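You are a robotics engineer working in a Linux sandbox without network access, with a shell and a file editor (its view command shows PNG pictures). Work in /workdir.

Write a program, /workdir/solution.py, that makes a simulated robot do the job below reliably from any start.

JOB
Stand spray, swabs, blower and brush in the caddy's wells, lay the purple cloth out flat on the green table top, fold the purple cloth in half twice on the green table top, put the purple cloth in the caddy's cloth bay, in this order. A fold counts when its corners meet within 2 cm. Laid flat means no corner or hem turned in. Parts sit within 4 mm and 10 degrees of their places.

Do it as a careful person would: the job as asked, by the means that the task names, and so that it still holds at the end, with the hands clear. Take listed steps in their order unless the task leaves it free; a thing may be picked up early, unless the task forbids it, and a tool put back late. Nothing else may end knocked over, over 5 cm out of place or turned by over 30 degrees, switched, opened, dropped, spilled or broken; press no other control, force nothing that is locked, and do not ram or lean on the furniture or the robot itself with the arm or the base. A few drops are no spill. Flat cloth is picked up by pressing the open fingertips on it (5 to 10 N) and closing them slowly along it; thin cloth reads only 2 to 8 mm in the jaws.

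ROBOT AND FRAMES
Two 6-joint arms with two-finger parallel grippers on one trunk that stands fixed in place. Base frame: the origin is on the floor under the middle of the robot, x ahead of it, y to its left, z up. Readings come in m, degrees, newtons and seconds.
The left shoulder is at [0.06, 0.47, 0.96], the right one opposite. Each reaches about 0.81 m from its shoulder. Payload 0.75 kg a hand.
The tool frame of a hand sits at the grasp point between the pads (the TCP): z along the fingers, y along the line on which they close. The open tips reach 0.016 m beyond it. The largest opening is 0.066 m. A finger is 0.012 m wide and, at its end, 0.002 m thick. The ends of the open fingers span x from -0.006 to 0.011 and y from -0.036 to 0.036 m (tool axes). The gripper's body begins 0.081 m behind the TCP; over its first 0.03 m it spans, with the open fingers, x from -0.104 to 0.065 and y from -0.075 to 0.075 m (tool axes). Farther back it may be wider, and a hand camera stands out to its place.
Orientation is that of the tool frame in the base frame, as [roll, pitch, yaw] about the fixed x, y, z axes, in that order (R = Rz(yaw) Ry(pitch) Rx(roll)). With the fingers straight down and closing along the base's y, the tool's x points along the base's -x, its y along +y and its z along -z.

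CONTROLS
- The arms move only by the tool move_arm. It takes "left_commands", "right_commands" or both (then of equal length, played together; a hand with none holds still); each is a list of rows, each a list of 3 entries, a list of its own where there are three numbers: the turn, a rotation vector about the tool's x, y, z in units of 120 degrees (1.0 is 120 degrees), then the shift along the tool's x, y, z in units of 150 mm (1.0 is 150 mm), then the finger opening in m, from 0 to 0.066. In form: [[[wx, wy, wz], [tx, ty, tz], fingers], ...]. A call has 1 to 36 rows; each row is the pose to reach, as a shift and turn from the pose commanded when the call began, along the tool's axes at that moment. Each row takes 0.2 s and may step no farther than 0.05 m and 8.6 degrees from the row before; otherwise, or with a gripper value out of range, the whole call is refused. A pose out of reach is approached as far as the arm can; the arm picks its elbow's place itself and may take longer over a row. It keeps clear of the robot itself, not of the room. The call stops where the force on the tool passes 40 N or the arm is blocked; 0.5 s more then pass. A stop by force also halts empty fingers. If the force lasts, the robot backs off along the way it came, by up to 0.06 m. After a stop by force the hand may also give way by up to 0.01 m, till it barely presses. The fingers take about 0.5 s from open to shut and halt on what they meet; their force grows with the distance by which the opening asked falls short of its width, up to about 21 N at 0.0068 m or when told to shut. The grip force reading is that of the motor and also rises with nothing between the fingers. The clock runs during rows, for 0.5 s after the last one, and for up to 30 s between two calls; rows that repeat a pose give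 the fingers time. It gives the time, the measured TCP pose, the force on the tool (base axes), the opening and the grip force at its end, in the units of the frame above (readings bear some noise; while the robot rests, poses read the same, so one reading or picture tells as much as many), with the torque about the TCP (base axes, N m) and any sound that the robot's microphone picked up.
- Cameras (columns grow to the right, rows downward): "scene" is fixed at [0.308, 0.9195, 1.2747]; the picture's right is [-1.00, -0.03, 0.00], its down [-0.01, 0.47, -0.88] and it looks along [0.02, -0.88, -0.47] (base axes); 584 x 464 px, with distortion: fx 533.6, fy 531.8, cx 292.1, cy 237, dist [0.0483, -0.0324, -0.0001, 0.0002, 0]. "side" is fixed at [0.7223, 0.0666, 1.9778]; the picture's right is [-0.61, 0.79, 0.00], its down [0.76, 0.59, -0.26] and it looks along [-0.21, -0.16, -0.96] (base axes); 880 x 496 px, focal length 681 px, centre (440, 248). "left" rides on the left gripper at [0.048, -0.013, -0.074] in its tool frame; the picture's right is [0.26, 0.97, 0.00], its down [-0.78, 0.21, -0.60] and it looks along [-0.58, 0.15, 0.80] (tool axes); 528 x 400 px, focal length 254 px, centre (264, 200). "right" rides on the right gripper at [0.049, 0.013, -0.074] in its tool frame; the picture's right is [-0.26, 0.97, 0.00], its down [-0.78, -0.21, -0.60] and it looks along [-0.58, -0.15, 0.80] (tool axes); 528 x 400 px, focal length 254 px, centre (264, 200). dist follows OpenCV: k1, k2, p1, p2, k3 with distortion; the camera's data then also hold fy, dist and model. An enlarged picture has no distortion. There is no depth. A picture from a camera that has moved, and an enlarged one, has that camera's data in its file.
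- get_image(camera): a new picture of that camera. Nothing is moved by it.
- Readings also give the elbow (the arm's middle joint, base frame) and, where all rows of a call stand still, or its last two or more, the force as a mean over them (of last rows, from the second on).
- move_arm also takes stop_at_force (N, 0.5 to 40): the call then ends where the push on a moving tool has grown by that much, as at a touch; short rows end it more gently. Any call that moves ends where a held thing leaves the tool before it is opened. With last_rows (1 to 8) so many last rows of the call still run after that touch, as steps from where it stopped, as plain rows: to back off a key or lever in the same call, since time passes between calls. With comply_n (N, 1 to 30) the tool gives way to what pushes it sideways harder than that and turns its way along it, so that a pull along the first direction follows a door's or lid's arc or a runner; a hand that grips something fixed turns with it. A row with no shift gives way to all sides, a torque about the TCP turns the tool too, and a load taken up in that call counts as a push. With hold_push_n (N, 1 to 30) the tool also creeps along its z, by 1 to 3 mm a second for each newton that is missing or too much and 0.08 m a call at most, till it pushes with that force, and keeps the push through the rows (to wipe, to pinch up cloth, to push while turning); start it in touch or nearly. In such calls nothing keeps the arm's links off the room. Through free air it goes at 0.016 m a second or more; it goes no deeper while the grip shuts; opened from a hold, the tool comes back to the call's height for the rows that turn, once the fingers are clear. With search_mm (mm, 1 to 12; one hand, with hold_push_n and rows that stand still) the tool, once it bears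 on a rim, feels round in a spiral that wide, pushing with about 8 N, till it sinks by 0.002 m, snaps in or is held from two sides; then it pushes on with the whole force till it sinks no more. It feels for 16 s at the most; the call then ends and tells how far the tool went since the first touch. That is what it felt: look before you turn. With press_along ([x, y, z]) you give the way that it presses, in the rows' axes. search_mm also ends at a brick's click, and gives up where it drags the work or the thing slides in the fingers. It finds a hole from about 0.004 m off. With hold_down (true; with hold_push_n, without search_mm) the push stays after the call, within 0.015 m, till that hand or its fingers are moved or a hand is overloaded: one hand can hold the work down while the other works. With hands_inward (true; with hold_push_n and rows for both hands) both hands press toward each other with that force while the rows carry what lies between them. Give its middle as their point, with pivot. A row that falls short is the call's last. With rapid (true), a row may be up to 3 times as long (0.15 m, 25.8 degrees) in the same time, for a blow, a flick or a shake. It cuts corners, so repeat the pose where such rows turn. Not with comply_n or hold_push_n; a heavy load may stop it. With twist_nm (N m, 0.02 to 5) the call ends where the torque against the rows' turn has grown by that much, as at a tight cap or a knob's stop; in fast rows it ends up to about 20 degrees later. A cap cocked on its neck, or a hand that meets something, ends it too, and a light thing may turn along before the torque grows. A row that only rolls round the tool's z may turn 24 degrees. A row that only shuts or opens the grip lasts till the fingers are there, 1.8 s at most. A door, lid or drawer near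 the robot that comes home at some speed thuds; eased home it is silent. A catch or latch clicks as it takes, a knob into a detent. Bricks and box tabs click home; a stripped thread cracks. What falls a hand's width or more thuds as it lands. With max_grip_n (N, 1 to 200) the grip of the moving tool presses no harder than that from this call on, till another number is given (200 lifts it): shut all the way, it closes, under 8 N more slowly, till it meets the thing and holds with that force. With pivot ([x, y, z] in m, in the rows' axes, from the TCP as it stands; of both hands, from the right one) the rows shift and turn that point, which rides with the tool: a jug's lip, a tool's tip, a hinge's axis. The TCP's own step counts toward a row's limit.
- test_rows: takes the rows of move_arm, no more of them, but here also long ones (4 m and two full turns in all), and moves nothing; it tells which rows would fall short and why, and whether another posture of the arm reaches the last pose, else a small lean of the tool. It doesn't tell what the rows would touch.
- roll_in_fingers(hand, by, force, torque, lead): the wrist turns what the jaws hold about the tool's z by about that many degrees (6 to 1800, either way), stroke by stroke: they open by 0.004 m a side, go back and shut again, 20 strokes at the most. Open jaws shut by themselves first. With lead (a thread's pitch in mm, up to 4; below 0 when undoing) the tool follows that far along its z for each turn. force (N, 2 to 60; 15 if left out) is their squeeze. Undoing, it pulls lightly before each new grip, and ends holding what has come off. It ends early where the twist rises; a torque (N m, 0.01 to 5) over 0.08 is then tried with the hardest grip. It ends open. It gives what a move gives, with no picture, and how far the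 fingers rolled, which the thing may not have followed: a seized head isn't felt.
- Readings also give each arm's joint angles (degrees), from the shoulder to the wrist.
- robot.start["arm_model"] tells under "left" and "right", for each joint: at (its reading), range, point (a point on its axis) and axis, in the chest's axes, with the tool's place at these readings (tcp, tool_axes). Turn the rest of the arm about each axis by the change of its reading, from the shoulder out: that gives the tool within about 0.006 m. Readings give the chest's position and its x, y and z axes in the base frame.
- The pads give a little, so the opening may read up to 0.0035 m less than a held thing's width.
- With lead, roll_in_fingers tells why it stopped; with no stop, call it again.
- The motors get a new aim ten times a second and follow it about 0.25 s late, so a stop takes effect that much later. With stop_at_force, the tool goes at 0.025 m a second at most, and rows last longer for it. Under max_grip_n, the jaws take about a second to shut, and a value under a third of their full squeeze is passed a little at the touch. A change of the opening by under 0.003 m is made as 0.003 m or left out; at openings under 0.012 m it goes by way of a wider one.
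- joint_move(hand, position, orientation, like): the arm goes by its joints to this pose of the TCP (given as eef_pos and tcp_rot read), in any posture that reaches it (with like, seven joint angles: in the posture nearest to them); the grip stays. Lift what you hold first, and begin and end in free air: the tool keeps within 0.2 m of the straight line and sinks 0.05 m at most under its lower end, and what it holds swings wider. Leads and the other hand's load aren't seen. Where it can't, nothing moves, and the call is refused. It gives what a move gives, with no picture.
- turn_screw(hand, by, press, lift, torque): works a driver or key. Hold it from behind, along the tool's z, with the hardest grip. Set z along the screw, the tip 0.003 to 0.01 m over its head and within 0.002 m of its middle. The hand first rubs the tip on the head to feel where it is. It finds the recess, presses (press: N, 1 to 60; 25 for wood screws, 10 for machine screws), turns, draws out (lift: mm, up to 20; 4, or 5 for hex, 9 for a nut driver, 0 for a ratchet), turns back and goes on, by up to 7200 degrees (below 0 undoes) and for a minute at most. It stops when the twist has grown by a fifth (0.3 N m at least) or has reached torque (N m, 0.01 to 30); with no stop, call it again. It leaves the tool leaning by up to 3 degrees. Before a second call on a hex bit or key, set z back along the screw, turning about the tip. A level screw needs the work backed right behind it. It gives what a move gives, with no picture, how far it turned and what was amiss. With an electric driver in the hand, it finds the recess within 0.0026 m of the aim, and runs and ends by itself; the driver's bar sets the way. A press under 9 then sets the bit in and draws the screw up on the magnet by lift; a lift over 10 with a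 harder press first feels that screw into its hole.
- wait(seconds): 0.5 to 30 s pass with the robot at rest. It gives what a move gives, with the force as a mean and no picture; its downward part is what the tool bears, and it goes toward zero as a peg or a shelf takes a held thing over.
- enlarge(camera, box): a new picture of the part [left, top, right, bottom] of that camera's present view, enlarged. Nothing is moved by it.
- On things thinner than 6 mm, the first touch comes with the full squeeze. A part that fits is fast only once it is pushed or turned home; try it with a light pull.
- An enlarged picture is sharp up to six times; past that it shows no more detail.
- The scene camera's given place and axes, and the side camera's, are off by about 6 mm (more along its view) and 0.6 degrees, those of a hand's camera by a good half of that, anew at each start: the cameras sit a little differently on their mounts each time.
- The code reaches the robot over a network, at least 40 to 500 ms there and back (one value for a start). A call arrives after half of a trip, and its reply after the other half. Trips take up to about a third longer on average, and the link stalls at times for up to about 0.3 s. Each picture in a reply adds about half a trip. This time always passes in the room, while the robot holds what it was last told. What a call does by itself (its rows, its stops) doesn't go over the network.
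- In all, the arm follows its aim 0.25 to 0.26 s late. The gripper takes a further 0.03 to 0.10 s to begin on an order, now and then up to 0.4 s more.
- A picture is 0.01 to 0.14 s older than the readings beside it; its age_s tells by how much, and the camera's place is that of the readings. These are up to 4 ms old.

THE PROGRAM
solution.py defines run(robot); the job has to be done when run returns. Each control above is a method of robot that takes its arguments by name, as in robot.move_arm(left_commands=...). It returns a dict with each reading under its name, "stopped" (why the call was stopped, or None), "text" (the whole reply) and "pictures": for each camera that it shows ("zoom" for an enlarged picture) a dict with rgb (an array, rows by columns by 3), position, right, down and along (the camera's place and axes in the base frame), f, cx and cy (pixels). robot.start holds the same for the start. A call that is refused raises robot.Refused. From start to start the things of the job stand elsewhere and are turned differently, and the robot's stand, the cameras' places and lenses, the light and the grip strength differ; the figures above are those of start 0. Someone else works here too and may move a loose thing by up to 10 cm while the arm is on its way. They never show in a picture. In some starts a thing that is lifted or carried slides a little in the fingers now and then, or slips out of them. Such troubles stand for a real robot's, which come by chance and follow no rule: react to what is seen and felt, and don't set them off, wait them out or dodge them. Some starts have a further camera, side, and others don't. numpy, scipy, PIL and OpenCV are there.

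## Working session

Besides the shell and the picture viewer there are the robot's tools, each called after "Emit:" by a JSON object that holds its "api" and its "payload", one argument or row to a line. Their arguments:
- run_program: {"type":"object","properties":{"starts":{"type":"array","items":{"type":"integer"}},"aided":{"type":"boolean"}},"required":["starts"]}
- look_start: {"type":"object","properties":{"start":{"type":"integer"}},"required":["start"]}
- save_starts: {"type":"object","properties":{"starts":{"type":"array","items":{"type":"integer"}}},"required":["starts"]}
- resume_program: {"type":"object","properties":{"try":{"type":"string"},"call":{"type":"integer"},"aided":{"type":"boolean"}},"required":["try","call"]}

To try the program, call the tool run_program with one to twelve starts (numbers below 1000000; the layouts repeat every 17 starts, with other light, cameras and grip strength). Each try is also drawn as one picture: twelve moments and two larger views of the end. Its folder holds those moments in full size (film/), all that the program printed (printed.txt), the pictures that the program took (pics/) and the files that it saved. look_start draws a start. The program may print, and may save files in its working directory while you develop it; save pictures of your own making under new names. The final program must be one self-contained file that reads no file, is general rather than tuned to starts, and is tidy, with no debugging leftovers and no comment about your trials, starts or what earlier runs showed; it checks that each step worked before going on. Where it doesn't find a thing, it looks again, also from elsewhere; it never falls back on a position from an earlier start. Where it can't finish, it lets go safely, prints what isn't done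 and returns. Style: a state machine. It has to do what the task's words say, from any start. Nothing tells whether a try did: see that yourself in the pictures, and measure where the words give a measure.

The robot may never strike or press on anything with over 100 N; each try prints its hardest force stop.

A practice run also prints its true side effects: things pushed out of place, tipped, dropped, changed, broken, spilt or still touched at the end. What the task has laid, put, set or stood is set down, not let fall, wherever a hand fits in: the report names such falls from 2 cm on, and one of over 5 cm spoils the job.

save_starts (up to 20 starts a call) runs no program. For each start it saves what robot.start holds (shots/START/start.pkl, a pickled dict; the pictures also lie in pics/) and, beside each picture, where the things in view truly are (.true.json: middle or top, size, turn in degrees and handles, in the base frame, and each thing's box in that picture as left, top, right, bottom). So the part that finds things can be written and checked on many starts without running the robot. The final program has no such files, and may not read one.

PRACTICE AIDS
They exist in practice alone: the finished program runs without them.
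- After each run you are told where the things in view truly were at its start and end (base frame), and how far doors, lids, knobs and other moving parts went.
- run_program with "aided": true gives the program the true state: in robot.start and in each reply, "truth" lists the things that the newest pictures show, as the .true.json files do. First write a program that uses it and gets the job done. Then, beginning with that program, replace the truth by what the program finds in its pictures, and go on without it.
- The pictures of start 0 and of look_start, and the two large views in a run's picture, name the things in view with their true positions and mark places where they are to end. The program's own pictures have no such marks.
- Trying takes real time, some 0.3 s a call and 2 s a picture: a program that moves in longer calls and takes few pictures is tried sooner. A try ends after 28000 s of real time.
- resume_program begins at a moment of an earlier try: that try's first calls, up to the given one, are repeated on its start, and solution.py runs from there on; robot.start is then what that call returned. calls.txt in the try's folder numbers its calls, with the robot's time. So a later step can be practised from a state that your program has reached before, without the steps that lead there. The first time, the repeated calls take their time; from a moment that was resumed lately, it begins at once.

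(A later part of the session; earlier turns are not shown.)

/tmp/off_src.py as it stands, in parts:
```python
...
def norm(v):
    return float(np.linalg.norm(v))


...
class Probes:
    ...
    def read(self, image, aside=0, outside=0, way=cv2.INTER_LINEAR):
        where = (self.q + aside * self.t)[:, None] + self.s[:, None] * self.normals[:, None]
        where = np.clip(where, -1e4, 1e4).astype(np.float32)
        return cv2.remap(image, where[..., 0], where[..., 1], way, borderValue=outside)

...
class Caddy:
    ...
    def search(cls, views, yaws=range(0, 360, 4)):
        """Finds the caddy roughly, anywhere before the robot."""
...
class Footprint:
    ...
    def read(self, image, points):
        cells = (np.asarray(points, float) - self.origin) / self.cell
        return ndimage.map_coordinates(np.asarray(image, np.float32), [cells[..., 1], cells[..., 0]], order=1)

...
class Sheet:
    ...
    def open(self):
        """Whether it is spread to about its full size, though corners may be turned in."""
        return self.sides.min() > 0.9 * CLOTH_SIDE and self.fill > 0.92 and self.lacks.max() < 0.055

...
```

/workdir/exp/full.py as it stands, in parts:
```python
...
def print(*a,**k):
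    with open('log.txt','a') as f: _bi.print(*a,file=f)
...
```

```bash
cd /workdir; awk '/^class Folder/,/^class Job/' runs/077_start18/solution.py | grep -v "# DEV" | sed -n '1,12p;62,175p'; grep -n "def pinch_ridge" -A42 runs/077_start18/solution.py | grep -v "# DEV" | cut -d- -f2- | head -60
```

```text
class Folder:
    """Folds the cloth: lifts it by its middle line, so that the halves hang alike, and draws it onto the table."""

    BITE = 0.04         # how far within an edge the inner fingertip starts
    INSET = 0.016       # how far from its ends an edge is taken
    AROUND = 0.05       # the opening with which an edge is taken
    HIGH = 0.17         # how high the hands hold a hanging half
    DESCENT = ((0.18, 0.16), (0.15, 0.125), (0.1, 0.08), (0.04, 0.035), (0.0, 0.014))   # way left, and height

    def __init__(self, spreader):
        self.spreader, self.hands, self.site, self.arms = spreader, spreader.hands, spreader.site, spreader.arms

        side = sheet.side_facing(direction(180))
        a, b = self.across_edge(sheet, side) + shift
        layers = 2 if sheet.sides.max() > 0.75 * CLOTH_SIDE else 4
        return self.best_pair([list(self.around(hand, point, direction(heading(b - a) + 90), layers))
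                               for hand, point in zip(HANDS, (a, b))])

    def across_edge(self, sheet, side):
        share = self.INSET / sheet.sides[side]
        return np.array([sheet.on_side(side, share), sheet.on_side(side, 1 - share)])

    def slide_for(self, sheet, grips):
        """The slide that brings the grips within reach; it takes the cloth over the table's edge only if it must."""
        spreader = self.spreader
        for overhang, gap in itertools.product((-0.01, 0.01, 0.025, 0.045), (0.026, 0.016, 0.04)):
            x = max(spreader.edge - overhang, Site.STAND_X + 0.03) - sheet.outline[:, 0].min()
            beside = sheet.outline[:, 0] + x > self.site.caddy.pose.p[0] - Caddy.HALF[0] - 0.015
            by = np.array([x, spreader.wall - gap - sheet.outline[beside, 1].max()])
            if all(grips(sheet, by + slack) for slack in ((0, 0), (0.004, -0.004), (0, 0.003))):
                return by
        raise Trouble("the hands cannot both get to the cloth")

    def within_reach(self, sheet, grips):
        """The poses in which to take hold, after sliding the cloth nearer if need be."""
        for _ in range(3):
            poses = grips(sheet)
            if poses:
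                return sheet, poses
            by = self.slide_for(sheet, grips)
            ahead = min(0.4 * ((sheet.outline - sheet.middle) @ unit(by)).max(), 0.06)
            self.hands.drag(sheet.middle + ahead * unit(by), by)
            cloth = self.hands.scan(flat=True)
            was, sheet = sheet, sheet.moved_onto(cloth, by, self.spreader.edge)
            if sheet.misfit > 0.008:
                break
            if cloth.outline[:, 0].min() > self.spreader.edge and abs(cloth.area / was.area - 1) < 0.03:
                sheet = Sheet(cloth)
        raise Trouble("the cloth could not be slid within reach")

    # ---- drawing it down

    def carry(self, marks, most=45):
        """Takes what both hands hold through marks of (the left hand's place, the heading of their line, height)."""
        a, b = (self.arms[hand].pose.tip[:2] for hand in HANDS)
        axes, span = [steeper(self.arms[hand].pose.R, most) for hand in HANDS], norm(b - a) + 0.004
        marks = [(a, heading(b - a), 0.08), (a, heading(b - a), marks[0][2])] + marks
        way = [self.hands.both_aloft([at(place + aside * direction(line), TABLE_Z + height) for aside in (0, span)],
                                     [spin(line - heading(b - a)) @ R for R in axes]) for place, line, height in marks]
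        self.hands.together(way[:2])
        self.hands.together(way[2:3], rest=8)
        self.hands.together(way[3:], step=0.02)
        self.hands.release(*HANDS)

    # ---- the steps

    def fold_once(self, sheet):
        """Leaves a strip that runs away from the robot, its closed edge toward the caddy."""
        hands = self.hands
        hands.pinch_ridge(self.within_reach(sheet, self.first_grips)[1], hands.GAP, within=0.001)
        a, b = (self.arms[hand].pose.tip[:2] for hand in HANDS)
        goal = np.array([max(self.spreader.edge, Site.STAND_X + 0.07) + 0.04, self.spreader.lane])
        start, line = goal - (0, self.DESCENT[0][0]), heading(b - a)
        self.carry([(a + share * (start - a), line * (1 - share), self.HIGH) for share in (0.25, 0.5, 0.75, 1)]
                   + [(goal - (0, left), 0, height) for left, height in self.DESCENT], most=10)
        hands.middle = goal + (0.14, -0.06)

    def far_corner(self, guess, along):
        """The strip's open corner, as the right hand sees it from over the strip."""
        cloth = Footprint([self.site.look("right")], guess - 0.01 * along, 0.07)
        if not cloth.found:
            return guess
        (a, p), (b, q) = (Sheet.hem(cloth, heading(along) - aside) for aside in (0, 90))
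        return np.linalg.solve([a, b], [p, q])

    def fold_again(self, sheet):
        """Lifts the strip's near end, draws the far end within reach and lays the one on the other."""
        hands = self.hands
        sheet, poses = self.within_reach(sheet, self.edge_grips)
        side = sheet.side_facing(direction(180))
        start, along = sheet.on_side(side + 1, 0), unit(sheet.on_side(side + 2) - sheet.on_side(side))
        half = sheet.sides[(side + 1) % 4] / 2
        hands.pinch_ridge(poses, self.AROUND)
        aside = [pose.tip[:2] - start - (self.BITE - self.AROUND / 2) * along for pose in poses]
        axes, radius = [arm.pose.R for arm in self.arms.values()], half - self.BITE

        def over(corner, ahead, height):
            return hands.both_aloft([at(corner + offset + ahead * along, TABLE_Z + height) for offset in aside], axes)

        way = [over(start, 0.015, 0.05), over(start, -0.01, 0.11), over(start, -0.03, radius), over(start, 0.02, radius)]
        hands.together(way)
        goal = self.far_corner(start + (half + 0.02) * along, along)
        arc = [over(goal, radius * share - half, radius * rise) for share, rise in ((0.4, 0.8), (0.7, 0.52), (0.9, 0.25))]
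        end = over(goal, -self.BITE, 0.012)
        hands.together(arc[:2])
        for arm in self.arms.values():
            arm.aim = arm.read
        hands.together([arc[2], end])
        self.site.rig.set_fingers(dict.fromkeys(HANDS, 0.02), rows=2)
        self.site.rig.follow({hand: poses for hand, *poses in zip(HANDS, over(goal, -0.01, 0.03), over(goal, -0.01, 0.09))}, 0.02)
        hands.middle = goal - half / 2 * along + np.mean(aside, 0)
        for offset in aside[::-1]:
            hands.smooth(goal + offset - 0.056 * along, along)

    def stow(self, sheet):
        """Takes the folded cloth by its closed edge, sets its open edge down in the bay and lays it back from there."""
        hands = self.hands
        hands.pinch_ridge(self.within_reach(sheet, self.edge_grips)[1], self.AROUND)
        caddy, aside = self.site.caddy, Caddy.BAY[1] + hands.span() / 2
        way = [(caddy.pose.point([x, aside, 0])[:2], np.degrees(caddy.place[2]) - 90, height)
               for x, height in ((0.055, 0.2), (0.057, 0.11), (0.03, 0.09), (-0.002, 0.065), (-0.025, 0.04), (-0.036, 0.022))]
        self.carry(way)
        hands.middle = caddy.pose.point([*Caddy.BAY, 0])[:2]

    def fetch(self, cloth):
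        """Takes the cloth out of the bay again and puts it on the table."""
2109:    def pinch_ridge(self, poses, gap, within=0.002):
        """Both hands pinch at once, which raises a straight ridge between them. They shut just clear of the table."""
        self.make_way()
        self.approach("left", poses[0], gap)
        self.make_sure("left")
        for hand, pose in zip(HANDS, poses):
            self.touch(hand, pose, gap, self.PUSH, within)
            self.even_out(hand, pose.R[2, 1], self.PUSH)
        self.gather(0.015)
        self.hover(*HANDS)
        self.rig.set_fingers(dict.fromkeys(HANDS, 0.0), rows=2)
        self.rise(0.02, *HANDS)
        if not all(map(self.holds, HANDS)):
            raise Trouble("a hand got no hold of the cloth")

    def span(self):
        return norm(self.arms["left"].pose.tip - self.arms["right"].pose.tip)

    def stretch(self):
        """Draws the right hand away from the left until the cloth between them is taut. Returns their distance."""
        arm = self.arms["right"]
        for _ in range(7):
            was, away = self.span(), unit(arm.pose.tip - self.arms["left"].pose.tip)
            self.rig.send({"right": [(arm.aim, 0.0)] * 14}, hold_push_n=2, press_along=(away @ arm.aim.R).tolist())
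            if self.span() < was + 0.02:
                break
        for arm in self.arms.values():
            arm.aim = arm.read
        return self.span()


# ------------------------------------------------------------------ laying the cloth out flat

class Spreader:
    """Opens the cloth: hangs it from two corners and draws it onto the table over the near edge."""

    def __init__(self, hands):
        self.hands, self.site, self.arms = hands, hands.site, hands.arms
```

```bash
cd /workdir; cat > /tmp/sq2.py <<'E'
import glob,re,ast,numpy as np,itertools,os
for f in sorted(glob.glob('/workdir/runs/0[5-9]*/')):
    p=f+'log.txt' if os.path.exists(f+'log.txt') else f+'printed.txt'
    if not os.path.exists(p): continue
    prev=None; ev=[]; infold=False; was=None
    for l in open(p):
        m=re.search(r'(\w+) d(\d+) area ([\d.]+).*open \S+ (\[\[.*\]\])',l)
        if re.match(r'fold\b',l): infold=True; ev=[]; was=prev; back=False
        elif infold and re.match(r'(inspect)',l): back=True
        elif infold and re.search(r'trouble|wedged|nearer',l): ev.append(l.strip()[:48])
        elif infold and re.search(r'widths',l): ev.append(l.strip()[7:])
        if m:
            C=np.array(ast.literal_eval(m[4])); d=sorted(int(np.linalg.norm(a-b)) for a,b in itertools.combinations(C,2))
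            dx=sorted(int(np.linalg.norm((a-b)[:2])) for a,b in itertools.combinations(C,2))
            prev=(float(m[3]),d,dx)
            if infold and back:
                infold=False
                if was and was[0]<.62: print(f.split('/')[-2],'2nd in',was[1][:2],'-> area',prev[0],'max',d[-1],'xy',dx[-1],ev)
                elif was: print(f.split('/')[-2],'1st -> %.2f'%prev[0],d[:2],[e[:30] for e in ev if not e.startswith('[')])
E
python /tmp/sq2.py > /tmp/sq2.txt; grep 2nd /tmp/sq2.txt | cut -c1-200; grep 1st /tmp/sq2.txt | cut -c1-110 | sed 's/_start/_/;s/1st -> //' | paste - - 
```

```text
051_start11 2nd in [3, 13] -> area 0.26 max 48 xy 48 ['[0.0031, 0.0033]']
051_start3 2nd in [1, 15] -> area 0.29 max 40 xy 40 ['[0.008, 0.0025]']
051_start7 2nd in [31, 32] -> area 0.27 max 92 xy 92 ['[0.0066, 0.0026]']
056_start11 2nd in [3, 13] -> area 0.34 max 184 xy 180 ['[0.0018, 0.0019]']
061_start11 2nd in [3, 13] -> area 0.27 max 23 xy 23 ['[0.0026, 0.0023]']
063_start11 2nd in [3, 13] -> area 0.27 max 20 xy 20 ['[0.0026, 0.0026]']
064_start11 2nd in [3, 13] -> area 0.27 max 27 xy 27 ['[0.0025, 0.0026]']
066_start11 2nd in [3, 13] -> area 0.28 max 45 xy 45 ['[0.0025, 0.0025]']
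067_start11 2nd in [3, 13] -> area 0.27 max 166 xy 164 []
068_start11 2nd in [3, 13] -> area 0.26 max 39 xy 38 []
069_start11 2nd in [3, 13] -> area 0.26 max 19 xy 15 []
077_start18 2nd in [11, 14] -> area 0.27 max 19 xy 19 []
077_start19 2nd in [9, 18] -> area 0.29 max 203 xy 203 []
077_start20 2nd in [5, 11] -> area 0.26 max 20 xy 20 []
077_start21 2nd in [7, 9] -> area 0.26 max 25 xy 21 []
077_start22 2nd in [9, 28] -> area 0.28 max 32 xy 32 []
077_start29 2nd in [4, 8] -> area 0.3 max 221 xy 221 []
077_start31 2nd in [16, 19] -> area 0.27 max 40 xy 40 []
078_start11 2nd in [3, 13] -> area 0.27 max 160 xy 160 []
084_start18 2nd in [12, 31] -> area 0.3 max 121 xy 121 ['[0.0021, 0.0088]']
084_start23 2nd in [2, 31] -> area 0.26 max 33 xy 19 ['[0.0024, 0.0029]']
084_start30 2nd in [5, 18] -> area 0.27 max 58 xy 58 ['[0.0024, 0.0024]']
089_start11 2nd in [3, 13] -> area 0.27 max 116 xy 112 ['[0.0021, 0.0089]']
093_start17 2nd in [6, 13] -> area 0.32 max 192 xy 192 ['[0.0016, 0.0016]']
093_start18 2nd in [5, 11] -> area 0.26 max 21 xy 20 ['[0.0018, 0.0021]']
093_start21 2nd in [7, 7] -> area 0.32 max 155 xy 155 ['[0.0017, 0.0017]']
093_start23 2nd in [9, 9] -> area 0.26 max 119 xy 119 ['[0.0019, 0.0017]']
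093_start27 2nd in [12, 13] -> area 0.28 max 136 xy 136 ['[0.0015, 0.0018]']
093_start30 2nd in [10, 17] -> area 0.28 max 124 xy 124 ['[0.0022, 0.0016]']
093_start31 2nd in [6, 17] -> area 0.24 max 22 xy 22 ['[0.0019, 0.0019]']
094_start35 2nd in [2, 12] -> area 0.3 max 157 xy 157 ['[0.0019, 0.0017]']
094_start37 2nd in [2, 8] -> area 0.29 max 142 xy 142 ['[0.0024, 0.0018]']
094_start41 2nd in [21, 23] -> area 0.27 max 50 xy 50 ['[0.002, 0.004]']
094_start49 2nd in [12, 19] -> area 0.29 max 169 xy 169 ['[0.0015, 0.0019]']
051_11 0.51 [3, 13] []	051_3 0.51 [1, 15] []
051_7 0.51 [31, 32] ['nearer [-0.0017 -0.0353] misfi']	051_9 0.51 [4, 18] ['nearer [-0.0315  0.0854] misfi']
077_18 0.51 [11, 14] []	077_19 0.51 [9, 18] []
077_20 0.51 [5, 11] []	077_21 0.51 [7, 9] []
077_22 0.51 [9, 28] []	077_29 0.51 [4, 8] ['nearer [-0.017  -0.0349] misfi']
077_31 0.51 [16, 19] []	084_18 0.53 [12, 31] ['nearer [-0.0314  0.0252] misfi']
084_19 0.96 [294, 300] ['nearer [-0.0211 -0.0118] misfi', 'trouble: a hand got no hold of']	084_19 0.95 [279, 301] ['trouble: a hand got no hold of']
084_22 0.99 [296, 302] ['trouble: a hand got no hold of']	084_22 0.96 [277, 300] ['trouble: a hand got no hold of']
084_23 0.50 [2, 31] ['nearer [-0.0118 -0.0173] misfi']	084_30 0.51 [5, 18] ['nearer [-0.045 -0.004] misfit ']
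093_17 0.51 [6, 13] []	093_18 0.51 [5, 11] []
093_21 0.51 [7, 7] []	093_21 0.52 [20, 24] []
093_22 0.51 [4, 38] []	093_23 0.51 [9, 9] []
093_27 0.52 [12, 13] []	093_30 0.50 [10, 17] []
093_31 0.51 [6, 17] []	094_34 0.56 [49, 55] ['nearer [0.0001 0.0698] misfit ', 'nearer [0.0017 0.0168] misfit ']
094_35 0.97 [284, 304] ['trouble: a hand got no proper ']	094_35 0.52 [2, 12] []
094_37 0.51 [2, 8] []	094_41 0.51 [21, 23] []
094_42 0.53 [23, 41] ['nearer [-0.0577  0.0737] misfi']	094_43 0.53 [18, 31] []
094_49 0.50 [12, 19] []	
```

```bash
cd /workdir; sed -n '246,248p' runs/094_start37/calls.txt | cut -c1-150; head -3 runs/089_start11/calls.txt | cut -c1-200; grep -n "^fold\|^inspect\|^spread" runs/094_start37/log.txt | head -12; awk '/    def fold_again/,/    def stow/' runs/089_start11/solution.py; grep -n "def far_corner" -A9 runs/089_start11/solution.py; grep -n "def edge_grips" -A22 runs/089_start11/solution.py; grep -n "def around" -A14 runs/089_start11/solution.py; cat runs/089_start11/printed.txt | cut -c1-220
```

```text
246 409.8 s move_arm
247 409.9 s enlarge
248 414.2 s move_arm
1 2.2 s move_arm
2 6.3 s move_arm
3 6.5 s get_image
85:inspect  call 138 t 186.1 real 6.6
87:spread  call 149 t 206.6 real 7.2
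90:inspect  call 155 t 223.0 real 8.7
92:spread  call 162 t 234.3 real 9.0
101:inspect  call 193 t 310.6 real 17.1
104:fold  call 202 t 332.3 real 17.7
116:inspect  call 238 t 387.2 real 22.6
119:fold  call 247 t 409.8 real 23.1
134:inspect  call 286 t 459.2 real 29.0
137:spread  call 295 t 477.7 real 29.5
141:inspect  call 301 t 491.9 real 30.3
144:spread  call 308 t 502.1 real 30.6
    def fold_again(self, sheet):
        """Leaves a square with its newly closed edge toward the robot."""
        hands = self.hands
        hands.pinch_ridge(self.within_reach(sheet, self.second_grips), self.RIDGE)
        goal = np.array([max(self.spreader.edge, Site.STAND_X + 0.09) + 0.068, self.spreader.lane])
        self.carry([(goal + (left, 0), -90, height) for left, height in self.DESCENT])
        hands.middle = goal + (0.05, -0.055)

    def stow(self, sheet):
2500:    def around(self, hand, point, inward):
2501-        """Poses with one fingertip on the table beyond a point of an edge, and the other on the layers."""
2502-        place = point + (self.BITE - self.AROUND / 2) * inward
2503-        tilt = turn(0.065 * np.cross(at(inward, 0), UP))
2504-        for yaw, lean in itertools.product(heading(inward) + np.array([90, -90]), self.hands.LEANS):
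2505-            R, wrist = tilt @ hand_axes(yaw, lean), wrap(yaw - self.arms[hand].bearing(place))
2506-            if abs(wrist) < 145 and self.hands.can_press(hand, [place], R, self.AROUND):
2507-                # The hands lean apart already, as they must in the bay.
2508-                leaning = R[1, 2] - (0.6 if hand == "right" else -0.3)
2509-                yield (wrist / 300) ** 2 + 4 * leaning ** 2, tip_pose(at(place, TABLE_Z), R)
2510-
2511-    def last_grips(self, sheet, shift=0):
2512-        """For each hand a pose around the near edge, the closed one; or None."""
2513-        side = sheet.side_facing(direction(180))
2514-        a, b = sheet.on_side(side, 0.13) + shift, sheet.on_side(side, 0.87) + shift
clock 14:22:00
inspect call 2 real 0.0
   scan d000 area 0.51  open 0.5 [[304, -166, 2], [611, -150, 2], [624, -147, 1], [306, -163, 1]]
     sheet [151, 317, 156, 317] fill 1.01 lacks [2, -1, 0, 0] raised [1, 2, 2, 1] at [310, -165] pairs [4, 13, 305, 307, 318, 321]
fold call 11 real 0.4
      sure left 0 14
      level right -0.0052 [-0.09  0.   -0.02  0.    0.04  0.09  0.14  0.15  0.21]
      level left -0.0041 [ 0.13 -0.05  0.14  0.14  0.12  0.13  0.16  0.21  0.21  0.39]
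   ridge (array([ 1.2, -1. ,  6.2]), 'yaw -88 lean 30 slope -0.004', array([-6.6,  6.4, 10. ])) (array([2.3, 0.6, 6.4]), 'yaw 93 lean 30 slope -0.004', array([-4.6, -1.6, 10.4]))
       pressed [-167 -165  138  152] w [0.0428, 0.043]
       gathered [-151 -150  123  137] w [0.0154, 0.0162]
       shut [-151 -149  122  135] w [0.0021, 0.0089]
  snap 1 ridge [[0.325, -0.166, 0.742], [0.598, -0.152, 0.742], [0.611, -0.151, 0.741], [0.327, -0.164, 0.741]] 0.45 0.762 {}
  snap 2 up [[0.446, -0.155, 0.755], [0.48, -0.155, 0.775], [0.489, -0.093, 0.741], [0.431, -0.109, 0.741]] 0.1 0.916 {}
   widths [0.0021, 0.0089]
  snap 3 down [[0.492, -0.137, 0.741], [0.479, -0.155, 0.741], [0.497, -0.046, 0.776], [0.471, -0.087, 0.741]] 0.24 0.79 {}
inspect call 49 real 3.9
   scan d004 area 0.27  open 0.26 [[490, -135, 1], [477, -154, 1], [498, -43, 30], [469, -84, 1]]
     sheet [185, 156, 153, 154] fill 1.00 lacks [8, 23, 2, 3] raised [4, 4, 1, 2] at [335, -159] pairs [23, 55, 58, 70, 97, 117]
stow call 57 real 4.2
      sure left 5 19
      level left 0.0184 [0.18 0.14 0.13 0.11 0.19 0.2  0.33 0.33 0.31 0.35 0.43]
      level right -0.0150 [0.14 0.16 0.16 0.21 0.16 0.18 0.25 0.28 0.3  0.34 0.36 0.32 0.37 0.36 0.19 0.15]
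   ridge (array([ 0.6, -1.6,  7.3]), 'yaw -93 lean 30 slope 0.017', array([-3.8,  3.5,  9.4])) (array([-0.2,  0.6,  4.4]), 'yaw -92 lean 11 slope -0.015', array([-2.3, -3.2,  7.5]))
       pressed [125 149 135 147] w [0.0499, 0.0499]
       gathered [115 133 117 129] w [0.0172, 0.017]
       shut [107 137 122 132] w [0.0023, 0.0087]
  snap 5 ridge [[0.492, -0.139, 0.741], [0.481, -0.152, 0.741], [0.502, -0.047, 0.767], [0.47, -0.088, 0.741]] 0.23 0.783 {}
  snap 6 up [[0.355, -0.146, 0.762], [0.366, -0.152, 0.782], [0.401, -0.04, 0.745], [0.378, -0.048, 0.741]] 0.09 0.92 {}
   widths [0.0022, 0.0087]
  snap 7 down [[0.581, 0.062, 0.745], [0.57, 0.052, 0.745], [0.554, 0.145, 0.744], [0.539, 0.169, 0.745]] 0.25 0.793 {}
check_bay call 99 real 8.0
   scan d008 area 0.28  open 0.28 [[578, 64, 5], [568, 54, 5], [551, 148, 4], [536, 172, 5]]
     sheet [185, 154, 174, 148] fill 1.00 lacks [3, 12, 18, 2] raised [4, 12, 4, 2] at [423, 47] pairs [14, 28, 88, 95, 116, 122]
   beyond bay 0.0080 [0.4972 0.193  0.0011]
clock 14:30:11
```

```bash
cd /workdir; for r in 085 086 087 088 090 091 092; do echo "== $r"; cat runs/${r}_*/printed.txt | grep -v "level\|sure" | cut -c1-190 | tail -14; done 2>/dev/null | tail -62
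```

```text
  cmd -0.050 slope 0.0006 z 4.1 x 461.6 tq 0.42 [-6.9 -4.9 16.7]
  cmd -0.060 slope -0.0094 z 4.3 x 461.8 tq 0.73 [-7.  -6.1 15.9]
  cmd -0.070 slope -0.0181 z 4.7 x 461.9 tq 0.78 [-7.1 -5.6 15.7]
  cmd -0.080 slope -0.0266 z 4.9 x 462.0 tq 0.81 [-7.6 -5.5 17.7]
  cmd -0.089 slope -0.0334 z 5.2 x 462.2 tq 0.85 [-8.  -6.2 18. ]
  cmd -0.079 slope -0.0334 z 5.2 x 462.2 tq 0.84 [-8.  -6.3 17.7]
  cmd -0.070 slope -0.0198 z 4.7 x 463.6 tq 0.24 [ 1.1  0.8 15.3]
  cmd -0.060 slope -0.0129 z 4.4 x 463.8 tq 0.25 [ 2.2  1.2 17.4]
  cmd -0.050 slope -0.0061 z 4.2 x 463.8 tq 0.19 [ 2.   1.7 16.6]
  cmd -0.040 slope 0.0059 z 4.2 x 463.8 tq -0.38 [ 3.3  1.5 16. ]
  cmd -0.030 slope 0.0142 z 4.4 x 464.0 tq -0.81 [ 4.8  3.6 14.7]
  cmd -0.020 slope 0.0210 z 4.6 x 464.0 tq -0.85 [ 5.6  3.7 16.7]
  cmd -0.010 slope 0.0346 z 4.9 x 464.1 tq -0.93 [ 3.5  1.6 17.4]
real 3.3
== 088
(0.043, 0, 0) miss -0.5 g w 0.0168 F 0.0 near [18 18] far [-16 -17] | 7 w 0.0072 F 2.4 near [18 18] far [-18 -17] | 0 w 0.0027 F 33.0 near [21 21] far [-25 -24] | up w 0.0027 F 33.4 near [19
(0.066, -4, 0) miss -0.2 g w 0.0161 F 2.6 near [30 15] far [2 1] | 7 w 0.0062 F 0.2 near [35 18] far [2 1] | 0 w 0.0022 F 32.8 near [36 19] far [2 1] | up w 0.0022 F 33.0 near [41 23] far [5
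(0.066, 4, 0) miss 1.4 g w 0.0158 F 2.5 near [-2 -1] far [-27 -34] | 7 w 0.0067 F 0.3 near [-2 -1] far [-26 -37] | 0 w 0.0027 F 33.1 near [-2 -1] far [-29 -44] | up w 0.0027 F 33.0 near [-2 
(0.043, -7, 0.003) miss 0.8 g w 0.0167 F 0.1 near [-3 -8] far [3 3] | 7 w 0.0072 F 0.1 near [15  1] far [3 3] | 0 w 0.0024 F 33.1 near [12  5] far [3 3] | up w 0.0024 F 32.8 near [10 14] far
(0.043, 7, -0.003) miss 0.3 g w 0.0173 F 0.0 near [0 0] far [0 3] | 7 w 0.0072 F 0.2 near [0 0] far [-3 -5] | 0 w 0.002 F 33.3 near [0 0] far [ -7 -11] | up w 0.002 F 33.0 near [-1  0] far [
(0.066, 0, 0.003) miss 0.7 g w 0.017 F 0.2 near [23 24] far [-3  1] | 7 w 0.0066 F 0.1 near [22 24] far [-3  1] | 0 w 0.0037 F 4.7 near [24 27] far [-2  2] | up w 0.0037 F 4.6 near [23 26] f
== 090
   pinch right [ 0.385 -0.152] yaw -91 lean 10 0.0098
   stretch 0.161 0.168
  snap 1 hang [[0.419, -0.118, 1.011], [0.392, -0.214, 0.965], [0.394, -0.238, 0.928], [0.43, -0.13, 1.032]] 0.18 1.106 {}
  snap 2 laid [[0.432, -0.113, 0.741], [0.393, -0.182, 0.741], [0.35, -0.189, 0.741], [0.445, -0.123, 0.74]] 0.27 0.775 {}
   laid False short 0.120 t 574.5
  snap 3 unpinched [[0.443, -0.089, 0.741], [0.376, -0.171, 0.741], [0.336, -0.186, 0.741], [0.458, -0.098, 0.741]] 0.32 0.766 {}
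inspect call 38 real 3.7
   scan d004 area 0.33  open 0.33 [[530, -99, 1], [486, -183, 1], [448, -206, 1], [547, -105, 1]]
spread call 47 real 4.1
   pair #2+12 q0.00 #0+119 q0.19 False
   shift [ -0.08   0.01 -30.  ]
inspect call 53 real 4.6
   scan d005 area 0.35  open 0.35 [[504, -91, 1], [395, -148, 1], [351, -151, 1], [515, -105, 1]]
clock 14:47:58
== 091
clock 15:00:03
start [[508, -165, 2], [495, -166, 1], [510, -163, 1], [495, -163, 14]] P 20 real 0.0
 flat [[514, -164, 2], [501, -166, 1], [515, -162, 1], [501, -163, 14]] P 19 real 0.4
dwell 0 [[514, -164, 2], [501, -166, 2], [515, -162, 1], [501, -165, 14]] P 19 real 0.5
 flat [[519, -165, 1], [503, -167, 1], [517, -163, 1], [503, -164, 15]] P 21 real 0.9
 held [[520, -165, 1], [504, -167, 1], [518, -163, 1], [504, -164, 15]] P 21 real 2.9
dwell 20 [[517, -166, 2], [504, -168, 2], [518, -164, 1], [504, -167, 15]] P 20 real 3.0
 pressed [[517, -166, 2], [504, -168, 2], [518, -164, 1], [503, -167, 18]] P 23 real 3.4
 pushed [[503, -166, 6], [501, -166, 8], [495, -159, 8], [498, -165, 30]] P 25 real 3.6
evened 0 [[518, -167, 8], [507, -168, 5], [512, -160, 8], [504, -167, 18]] P 17 real 3.7
 pressed [[518, -167, 9], [507, -168, 6], [512, -160, 8], [504, -166, 18]] P 17 real 4.2
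 pushed [[518, -160, 11], [507, -159, 9], [510, -157, 13], [504, -161, 21]] P 17 real 4.4
evened -90 [[506, -156, 38], [506, -169, 7], [511, -160, 15], [490, -163, 33]] P 34 real 4.5
clock 15:04:38
== 092
start [[508, -165, 2], [495, -166, 1], [510, -163, 1], [495, -163, 14]] P 20 real 0.0
 30 [[515, -171, 1], [502, -172, 1], [516, -168, 0], [500, -169, 16]] P 23 real 0.4
 36 [[520, -172, 1], [503, -173, 1], [518, -169, 0], [503, -170, 15]] P 22 real 0.5
 42 [[523, -174, 1], [505, -175, 1], [520, -171, 0], [510, -176, 3]] P 18 real 0.7
dwell 0 [[521, -176, 2], [507, -178, 1], [521, -174, 1], [507, -177, 13]] P 19 real 0.8
 30 [[536, -182, 2], [523, -184, 2], [536, -179, 1], [522, -180, 19]] P 23 real 1.2
 36 [[541, -186, 2], [528, -188, 2], [541, -183, 1], [527, -183, 19]] P 23 real 1.3
 42 [[544, -189, 2], [531, -191, 2], [544, -185, 1], [530, -187, 18]] P 22 real 1.5
 held [[545, -189, 2], [532, -191, 2], [545, -186, 1], [531, -187, 19]] P 23 real 2.4
dwell 8 [[546, -191, 2], [534, -194, 2], [546, -189, 1], [533, -193, 14]] P 19 real 2.6
```

```bash
cd /workdir; for r in 078 079 080 081 082 083; do echo "== $r"; grep -A2 "    def fold_again" runs/${r}_*/solution.py | tail -2 | head -1 | cut -c1-130; cat runs/${r}_*/printed.txt | grep -v "level\|sure\|clock" | cut -c1-210 | tail -7; done 2>/dev/null; grep -A12 "^fold" runs/077_start19/log.txt | tail -13 | cut -c1-200
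```

```text
== 078
        """Lifts the strip's near end, draws the far end within reach and lays the one on the other."""
    stopped = self.rig.go(hand, *poses, **options)
  File "solution.py", line 410, in go
    return self.follow({name: poses}, openings=None if opening is None else {name: opening}, **options)
           ~~~~~~~~~~~^^^^^^^^^^^^^^^^^^^^^^^^^^^^^^^^^^^^^^^^^^^^^^^^^^^^^^^^^^^^^^^^^^^^^^^^^^^^^^^^^
  File "solution.py", line 382, in follow
    raise Trouble(f"the {name} hand's way leads out of its reach")
<run_path>.Trouble: the left hand's way leads out of its reach
== 079
        """Lifts the strip's near end, draws the far end within reach and lays the one on the other."""
      hover [-1.6 -2.9  1.1]
      hover [-0.3 -2.9  2.2]
   hover w 0.0143 [ 317.7 -148.9    5.7] slope -0.033 [-1.8 -3.6 -1. ] [[307, -166, 6], [596, -158, 2], [608, -155, 1], [309, -159, 3]]
   shut w 0.0021 [ 317.5 -147.5    6. ] slope -0.031 [-3.  -1.8  1. ] [[315, -167, 7], [596, -158, 2], [608, -155, 1], [316, -158, 3]]
   up20 w 0.0021 [ 315.4 -150.4   19.6] slope -0.021 [-0.2 -0.3 -5.5] [[313, -170, 21], [596, -157, 2], [608, -155, 1], [314, -161, 17]]
   up50 w 0.0021 [ 315.1 -150.3   49.8] slope -0.020 [-0.6 -0.5 -5.7] [[312, -170, 51], [591, -157, 2], [606, -153, 1], [313, -161, 47]]
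real 1.7
== 080
        """Lifts the strip's near end, draws the far end within reach and lays the one on the other."""
   up w 0.0024 [ 458.9 -136.9   13.4] slope -0.039 [ 2.4  3.5 -6.1] [[329, -174, 1], [573, -161, 1], [601, -152, 1], [316, -159, 1]]
  snap 3 up [[0.44, -0.186, 0.785], [0.468, -0.168, 0.78], [0.467, -0.165, 0.759], [0.444, -0.161, 0.76]] 0.07 0.922 {}
   widths [0.0023, 0.0024]
  snap 4 down [[0.329, -0.185, 0.741], [0.332, -0.172, 0.741], [0.315, -0.171, 0.741], [0.311, -0.165, 0.743]] 0.23 0.783 {}
  snap 5 end [[0.33, -0.185, 0.741], [0.332, -0.172, 0.741], [0.315, -0.171, 0.741], [0.312, -0.165, 0.743]] 0.27 0.765 {}
[[328, -183, 1], [330, -170, 1], [313, -169, 1], [310, -163, 3]] [7, 13, 17, 21, 21, 27]
real 3.8
== 081
        """Lifts the strip's near end, draws the far end within reach and lays the one on the other."""
0.008 w [0.0083, 0.0084] F [0.1, 0.0] z [np.float64(10.4), np.float64(10.3)] near T/B [15 -1 -1] [7 3 0] far [-16   1   0] [-18  -4   0] top 0.762
0.005 w [0.0042, 0.0042] F [0.6, 0.0] z [np.float64(10.0), np.float64(10.3)] near T/B [15 -1 -1] [7 3 0] far [-16   1   0] [-18  -4   0] top 0.761
0.0018 w [0.0022, 0.0022] F [32.1, 2.7] z [np.float64(9.8), np.float64(10.2)] near T/B [15 -1 -1] [7 3 0] far [-16   1   0] [-18  -4   0] top 0.761
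up2 w [0.0022, 0.0022] F [31.8, 2.5] z [np.float64(13.3), np.float64(17.0)] near T/B [14 -1 -1] [5 3 0] far [-18   5   0] [-19   1   0] top 0.769
up8 w [0.0022, 0.0022] F [32.3, 2.7] z [np.float64(71.2), np.float64(77.4)] near T/B [40  1 -1] [32  5  0] far [-53   1   0] [-54  -4   0] top 0.828
up16 w [0.0022, 0.0022] F [31.6, 2.4] z [np.float64(150.6), np.float64(156.6)] near T/B [131   0   8] [123  24   0] far [-140   -5   15] [-136   14    0] top 0.906
real 3.3
== 082
        """Lifts the strip's near end, draws the far end within reach and lays the one on the other."""
up2 w [0.0029, 0.008] F [6.1, 26.5] z [15.4, 14.0] near T/B [18  6  0] [17  5  0] far [-21  14   0] [-18  14   0] top 0.767
  snap 0 up [[0.441, -0.164, 0.774], [0.474, -0.148, 0.77], [0.498, -0.074, 0.741], [0.413, -0.083, 0.741]] 0.1 0.922 {}
   widths [0.0029, 0.008]
  snap 1 down [[0.317, -0.167, 0.741], [0.312, -0.148, 0.741], [0.257, -0.047, 0.739], [0.261, -0.055, 0.75]] 0.29 0.781 {}
  snap 2 end [[0.317, -0.167, 0.741], [0.312, -0.148, 0.741], [0.257, -0.047, 0.739], [0.26, -0.056, 0.75]] 0.32 0.766 {}
[[315, -165, 1], [310, -146, 1], [255, -45, -1], [258, -54, 10]] [15, 20, 106, 115, 125, 134]
real 4.1
== 083
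        """Lifts the strip's near end, draws the far end within reach and lays the one on the other."""
up2 w [0.0083, 0.0027] F [33.8, 33.1] z [15.0, 14.6] near T/B [22  0  0] [22 -1  0] far [-39  -5   0] [-40  -8   0] top 0.778
  snap 4 up [[0.438, -0.175, 0.779], [0.469, -0.161, 0.785], [0.46, -0.171, 0.781], [0.44, -0.172, 0.78]] 0.05 0.932 {}
   widths [0.0083, 0.0027]
  snap 5 down [[0.325, -0.177, 0.743], [0.333, -0.162, 0.741], [0.33, -0.172, 0.741], [0.326, -0.176, 0.742]] 0.22 0.791 {}
  snap 6 end [[0.326, -0.177, 0.743], [0.334, -0.162, 0.741], [0.331, -0.173, 0.741], [0.327, -0.176, 0.742]] 0.26 0.763 {}
[[324, -175, 3], [332, -160, 1], [329, -171, 1], [325, -174, 2]] [2, 5, 7, 11, 16, 17]
real 4.3
fold  call 368 t 644.3 real 23.4
      sure left 2 27
      miss left [ 0.4 -0.1  2.9] -0.004
      miss right [3.1 1.6 2.7] -0.009
      miss right [-2.2 -3.4 -2.6] 0.008
      miss right [-1.7 -0.4 -1.5] 0.002
   ridge (array([ 1.6, -3.1,  5.3]), 'yaw -87 lean 30 slope 0.055', array([-1.6,  3.1, 13.1])) (array([ 0.5, -1.7,  1.8]), 'yaw -86 lean 10 slope 0.052', array([-3.7, -2.9,  8.8]))
  snap 15 ridge [[0.679, -0.129, 0.745], [0.387, -0.147, 0.74], [0.386, -0.159, 0.741], [0.666, -0.144, 0.743]] 0.48 0.755 {}
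      hover [-0.   2.5  0.3] [0.2 0.3 3.1]
      hover [0.4 2.8 1.3] [0.2 0.3 3.1]
      hover [0.2 3.3 1.8] [0.3 0.5 3.1]
         (array([-2.5, -3.2,  6.5]), 0.0149, array([-4.4,  3.8,  0. ])) (array([-0.1, -0.6,  4.7]), 0.0149, array([-2.3, -0.7,  1.5]))
         (array([ 0.6, -3.4,  8.3]), 0.0022, array([-2.2,  3.1,  2.3])) (array([ 0.3, -0.9,  4.8]), 0.0089, array([-3.2, -2.4,  1.4]))
```

```bash
cd /workdir; cat > /tmp/sq3.py <<'E'
import glob,re,ast,numpy as np,itertools,os
for f in sorted(glob.glob('/workdir/runs/0[5-9]*/')):
    p=f+'log.txt' if os.path.exists(f+'log.txt') else f+'printed.txt'
    if not os.path.exists(p): continue
    L=open(p).read().splitlines(); strip=''
    for i,l in enumerate(L):
        m=re.search(r'(\w+) d(\d+) area ([\d.]+).*open \S+ (\[\[.*\]\])',l)
        if m:
            C=np.array(ast.literal_eval(m[4])); D=np.linalg.norm(C[:,None]-C,axis=2)
            sh=re.search(r'sheet (\[.*?\]) fill (\S+) lacks (\[.*?\])',L[i+1]) if i+1<len(L) else None
            if sh and .45<float(m[3])<.6: strip=sh[1]
            if D.max()<62: print(f.split('/')[-2][:3]+f.split('start')[-1][:-1].rjust(3),'max %d adj %d cen %d'%(D.max(),max(D[k,k-1] for k in range(4)),np.linalg.norm(C-C.mean(0),axis=1).max()),'BAY' if C[:,1].mean()>-60 else '   ',strip.replace(',',''),*[x.replace(',','') for x in (sh.groups() if sh else [])])
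E
python /tmp/sq3.py
```

```text
051 11 max 48 adj 48 cen 35     [151 317 156 317] [152 156 163 155] 1.01 [5 1 3 4]
051 11 max 22 adj 19 cen 12 BAY [151 317 156 317] [156 151 157 172] 1.01 [3 6 3 5]
051  3 max 40 adj 40 cen 22     [158 316 153 315] [158 160 170 183] 0.99 [1 2 4 20]
051  7 max 33 adj 33 cen 18 BAY [148 314 159 331] [158 165 170 158] 0.99 [3 8 15 5]
061 11 max 23 adj 20 cen 12     [151 317 156 317] [152 164 172 158] 1.00 [6 9 9 3]
063 11 max 20 adj 20 cen 12     [152 316 155 317] [157 158 161 164] 1.01 [1 1 5 5]
064 11 max 27 adj 27 cen 17     [151 317 156 317] [160 170 157 156] 1.01 [3 11 2 1]
064 11 max 16 adj 16 cen 10 BAY [151 317 156 317] [157 154 164 164] 1.01 [3 2 2 9]
066 11 max 45 adj 44 cen 28     [152 316 155 317] [157 173 172 159] 0.99 [4 2 14 2]
068 11 max 39 adj 39 cen 25     [152 316 155 317] [154 159 159 152] 1.01 [3 2 3 5]
068 11 max 30 adj 30 cen 16 BAY [152 316 155 317] [154 169 165 168] 1.00 [4 1 9 5]
069 11 max 19 adj 19 cen 11     [152 316 155 317] [159 159 157 155] 1.01 [2 3 4 3]
075 11 max 19 adj 19 cen 11      [160 159 156 155] 1.01 [2 3 4 3]
075 11 max 20 adj 20 cen 12 BAY  [167 125 153 148] 1.00 [15 0 1 4]
077 18 max 19 adj 13 cen 11     [149 319 157 318] [159 160 160 159] 1.01 [1 3 4 6]
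077 18 max 25 adj 16 cen 13 BAY [149 319 157 318] [140 158 136 156] 1.01 [3 3 6 3]
077 20 max 20 adj 20 cen 12     [152 318 155 312] [155 155 156 159] 1.01 [1 1 1 3]
077 20 max 22 adj 22 cen 15 BAY [152 318 155 312] [162 130 154 144] 1.00 [9 0 1 2]
077 21 max 25 adj 22 cen 16     [154 317 154 313] [157 161 161 155] 1.01 [1 3 4 2]
077 22 max 32 adj 32 cen 18     [163 316 146 321] [171 167 155 164] 0.99 [4 17 -1 4]
077 31 max 40 adj 40 cen 24     [156 315 156 318] [163 156 157 167] 1.00 [10 3 7 3]
084 23 max 33 adj 33 cen 22     [159 315 148 311] [156 156 159 156] 1.01 [4 3 5 2]
084 23 max 39 adj 39 cen 27 BAY [159 315 148 311] [171 154 156 151] 0.99 [7 15 10 3]
084 30 max 58 adj 41 cen 32     [156 315 153 309] [162 156 157 174] 1.00 [15 -1 1 2]
090 11 max 19 adj 19 cen 11      [159 158 156 155] 1.01 [2 3 4 4]
093 18 max 21 adj 21 cen 13     [154 320 156 312] [154 158 159 155] 1.01 [6 -3 4 2]
093 18 max 51 adj 51 cen 31 BAY [154 320 156 312] [182 154 150 155] 1.00 [8 3 3 2]
093 31 max 22 adj 16 cen 12     [154 318 154 312] [158 145 153 156] 1.00 [3 2 4 6]
093 31 max 43 adj 43 cen 24 BAY [154 318 154 312] [155 158 153 146] 1.01 [3 5 5 3]
094 41 max 50 adj 50 cen 25     [158 313 147 328] [174 143 165 169] 0.98 [19 3 8 1]
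094 41 max 50 adj 50 cen 26     [158 313 147 328] [172 141 164 169] 0.97 [20 1 9 1]
```

```bash
cd /workdir; for r in 085 086; do echo "== $r"; cat runs/${r}_*/printed.txt | grep -v "level\|sure\|clock" | cut -c1-260 | tail -9; done 2>/dev/null; grep -h -B1 -A4 "wedged" runs/09[34]*/log.txt | grep -v "snap\|level\|^--" | cut -c1-150 | head -30; grep -h -A12 "^stow" runs/093*/log.txt | grep "pressed\|gathered\|shut\|widths" | cut -c1-100
```

```text
== 085
0.016 w [0.0159, 0.0155] F [0.1, 0.0] z [6.1, 4.2] near T/B [16  3 -1] [ 5 11  0] far [-19  -3   0] [-22  -7   0] top 0.766
g3 w [0.0096, 0.0106] F [13.5, 2.7] z [10.0, 7.5] near T/B [18  4 -1] [ 4 13  0] far [-18  -1   0] [-21  -6   0] top 0.765
up2 w [0.0096, 0.0106] F [12.6, 3.0] z [11.9, 12.0] near T/B [16  4 -1] [ 2 13  0] far [-19   0   0] [-21  -5   0] top 0.768
  snap 0 up [[0.435, -0.166, 0.774], [0.47, -0.152, 0.765], [0.503, -0.074, 0.741], [0.393, -0.054, 0.741]] 0.12 0.919 {}
   widths [0.0095, 0.0106]
  snap 1 down [[0.482, -0.159, 0.741], [0.497, -0.149, 0.743], [0.525, -0.039, 0.741], [0.443, -0.036, 0.742]] 0.28 0.778 {}
  snap 2 end [[0.482, -0.159, 0.741], [0.497, -0.149, 0.743], [0.525, -0.039, 0.741], [0.443, -0.036, 0.742]] 0.3 0.775 {}
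[[480, -156, 1], [495, -146, 3], [523, -36, 1], [441, -33, 2]] [18, 82, 114, 125, 127, 129]
real 2.9
== 086
(0.06, 8, 0.015, 0) slope 0.0143 0.0143 0.0141 y [1. 0.] F 12.1 8.9 tq [-0.01, 0.61, -0.1] w 0.0243 near T/B [ 24 -11] [ 24 -11] far [-21 -13] [-14 -11] back [  4 -11  -5   4] real 0.7
(0.06, 8, -0.015, 0) slope 0.0059 -0.0146 -0.0197 y [1. 0.] F 10.4 12.5 tq [0.22, -0.48, 0.05] w 0.0244 near T/B [ 9 -6] [ 9 -6] far [-16 -11] [-20 -14] back [ 8 -1 -4  8] real 1.5
(0.06, 8, 0, 0.005) slope 0.0065 0.0031 0.0048 y [1.  0.1] F 8.8 10.3 tq [0.17, -0.27, 0.02] w 0.024 near T/B [ 25 -13] [ 25 -12] far [-12  -7] [-14 -10] back [4 6 3 3] real 2.1
(0.06, 18, None, 0.005) slope 0.0227 0.0227 0.0210 y [1.  0.1] F 20.1 21.3 tq [-0.02, 0.9, -0.04] w 0.0243 near T/B [17 -6] [18 -6] far [-8 -4] [-3 -2] back [ 1 -3  1  2] real 2.9
(0.06, 18, None, -0.005) slope 0.0174 0.0174 0.0259 y [1.  0.1] F 20.4 21.1 tq [-0.03, 0.86, 0.0] w 0.0244 near T/B [22 -7] [22 -6] far [-8 -4] [-5 -3] back [-1 -1  2  0] real 3.6
(0.052, 18, None, 0) slope 0.0224 0.0224 0.0290 y [1.  0.1] F 20.9 19.1 tq [-0.04, 0.81, 0.0] w 0.0242 near T/B [17 -7] [15 -7] far [-2 -1] [-2 -2] back [ 0 -1 -1 -1] real 4.1
(0.052, 8, 0, 0) slope 0.0053 0.0002 0.0019 y [1.  0.1] F 8.9 10.2 tq [0.23, -0.28, 0.03] w 0.0219 near T/B [ 17 -10] [ 15 -10] far [-13 -10] [-12 -10] back [ 0  2  2 -1] real 5.0
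(0.044, 18, None, 0) slope 0.0229 0.0229 0.0246 y [1.  0.1] F 22.3 22.1 tq [-0.06, 0.75, 0.0] w 0.0235 near T/B [10 -3] [ 8 -3] far [-6 -2] [0 0] back [ 2 -4  1  0] real 6.1
   !! wedged 1 ['left']
       shut [-140 -144  136  154] w [0.0085, 0.0015]
   !! wedged 2 ['left']
   ridge (array([ 1.7, -3.9,  7.2]), 'yaw -91 lean 37 slope -0.008', array([-8.6,  8.5,  8.6]))
       pressed [-144 -139  137  154] w [0.0519, 0.0015]
END TIMEUP
       pressed [136 142 144 151] w [0.05, 0.0508]
       gathered [117 125 124 135] w [0.0171, 0.0171]
       shut [123 131 130 140] w [0.0021, 0.0035]
   widths [0.0021, 0.0035]
       pressed [125 135 137 146] w [0.0496, 0.0499]
       gathered [107 118 121 130] w [0.0155, 0.0164]
       shut [109 119 113 119] w [0.0037, 0.0031]
   widths [0.0034, 0.0031]
```

```bash
cd /workdir; grep -n "def around" -A24 runs/077_start18/solution.py | cut -d- -f2- | head -26; awk '/    def stow/,/    def fetch/' runs/093_start18/solution.py | head -16; cat dev/t_fold.py | head -70
```

```text
2424:    def around(self, hand, point, inward, layers):
        """Poses with one fingertip on the table beyond a point of an edge, and the other on the layers."""
        place = point + (self.BITE - self.AROUND / 2) * inward
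        tilt = turn((0.001 + 0.00075 * layers) / self.AROUND * np.cross(at(inward, 0), UP))
        for yaw, lean in itertools.product(heading(inward) + np.array([90, -90]), self.hands.LEANS):
            R, wrist = tilt @ hand_axes(yaw, lean), wrap(yaw - self.arms[hand].bearing(place))
            if abs(wrist) < 145 and self.hands.can_press(hand, [place], R, self.AROUND):
                # For the way to the bay the hands lean apart already, as they must there.
                leaning = R[:2, 2] @ direction(heading(inward) + 90) - (layers > 2) * (0.6 if hand == "right" else -0.3)
                yield (wrist / 300) ** 2 + 4 * leaning ** 2, tip_pose(at(place, TABLE_Z), R)

    def edge_grips(self, sheet, shift=0):
        """For each hand a pose around the near edge of the folded cloth, by its corners; or None."""
        side = sheet.side_facing(direction(180))
        a, b = self.across_edge(sheet, side) + shift
        layers = 2 if sheet.sides.max() > 0.75 * CLOTH_SIDE else 4
        return self.best_pair([list(self.around(hand, point, direction(heading(b - a) + 90), layers))
                               for hand, point in zip(HANDS, (a, b))])

    def across_edge(self, sheet, side):
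        share = self.INSET / sheet.sides[side]
        return np.array([sheet.on_side(side, share), sheet.on_side(side, 1 - share)])

    def slide_for(self, sheet, grips):
        """The slide that brings the grips within reach; it takes the cloth over the table's edge only if it must."""
    def stow(self, sheet):
        """Takes the folded cloth by its closed edge, sets its open edge down in the bay and lays it back from there."""
        hands, caddy = self.hands, self.site.caddy
        poses = self.within_reach(sheet, self.last_grips)
        hands.pinch_ridge(poses, self.AROUND, still=direction(heading(poses[1].tip - poses[0].tip) + 90))
        aside = Caddy.BAY[1] - 0.006 + np.array([0.5, -0.5]) * hands.span()
        axes = self.arms["right"].pose.R
        far = next((x for x in (0.08, 0.07) if hands.aloft("right", caddy.pose.point([x, aside[1], 0.125]), axes).R[2, 2] < -0.4), 0.06)
        way = ((0, 0.17), (0, 0.135), (0.03, 0.11), (0.07, 0.072), (0.11, 0.04), (0.13, 0.02))
        self.carry([(caddy.pose.point([far - back, aside[0], 0])[:2], np.degrees(caddy.place[2]) - 90, height) for back, height in way])
        hands.middle = caddy.pose.point([*Caddy.BAY, 0])[:2]

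    def fetch(self, cloth):
    def stow(self):
        self.stocker.check_caddy()
        self.folder.stow(self.sheet)
import sys; sys.path.insert(0,'/workdir/dev')
from t_spread import *
import traceback as _tb
def rect(o,w,h,ang=0):
    s=Sheet.__new__(Sheet); c=o+np.array([w/2,-h/2]); R=spin(ang)[:2,:2]
    s.corners=c+np.array([[w,h],[-w,h],[-w,-h],[w,-h]])/2@R.T
    s.outline=np.concatenate([np.linspace(s.corners[k],s.corners[(k+1)%4],50) for k in range(4)]); s.misfit=0; s.sides=np.linalg.norm(np.roll(s.corners,-1,0)-s.corners,axis=1)
    s.moved_onto=lambda cloth,by,edge: rect(o+by,w,h,ang); return s
for k in map(int,sys.argv[2:]):
    site=layout(k); fake(site,False); H=ClothHands(site); S=Spreader(H); F=Folder(S); F.far_corner=lambda g,a:g; DEV.ways=1; H.scan=lambda **k:type('C',(),dict(outline=np.zeros((1,2)),area=1));H.make_sure=lambda h:None; DEV.sheet=lambda *a:None; Sheet.__init__=lambda s,c:None; H.middle=np.zeros(2)
    print('==== layout',k,site.table.low,site.caddy.place); t=time.time(); x0=max(S.edge,.25)
    for c,step,sh in (('1',F.fold_once,rect(np.array([x0+.02,S.wall-.022]),.31,.31)),('2',F.fold_again,rect(np.array([x0+.022,S.wall-.025]),.31,.155)),('3',F.stow,rect(np.array([x0+.02,S.wall-.026]),.16,.157))):
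        if c not in sys.argv[1]: continue
        site.park('left'); site.park('right'); print('--',step.__name__)
        try: step(sh)
        except Trouble as e: print("TROUBLE",e); print(*[l for l in _tb.format_exc().splitlines() if "line" in l],sep="\n"); site=layout(k); fake(site,False); H.site=S.site=F.site=site; H.rig=site.rig; H.arms=S.arms=F.arms=site.arms
    print('cpu %.1f'%(time.time()-t))
```

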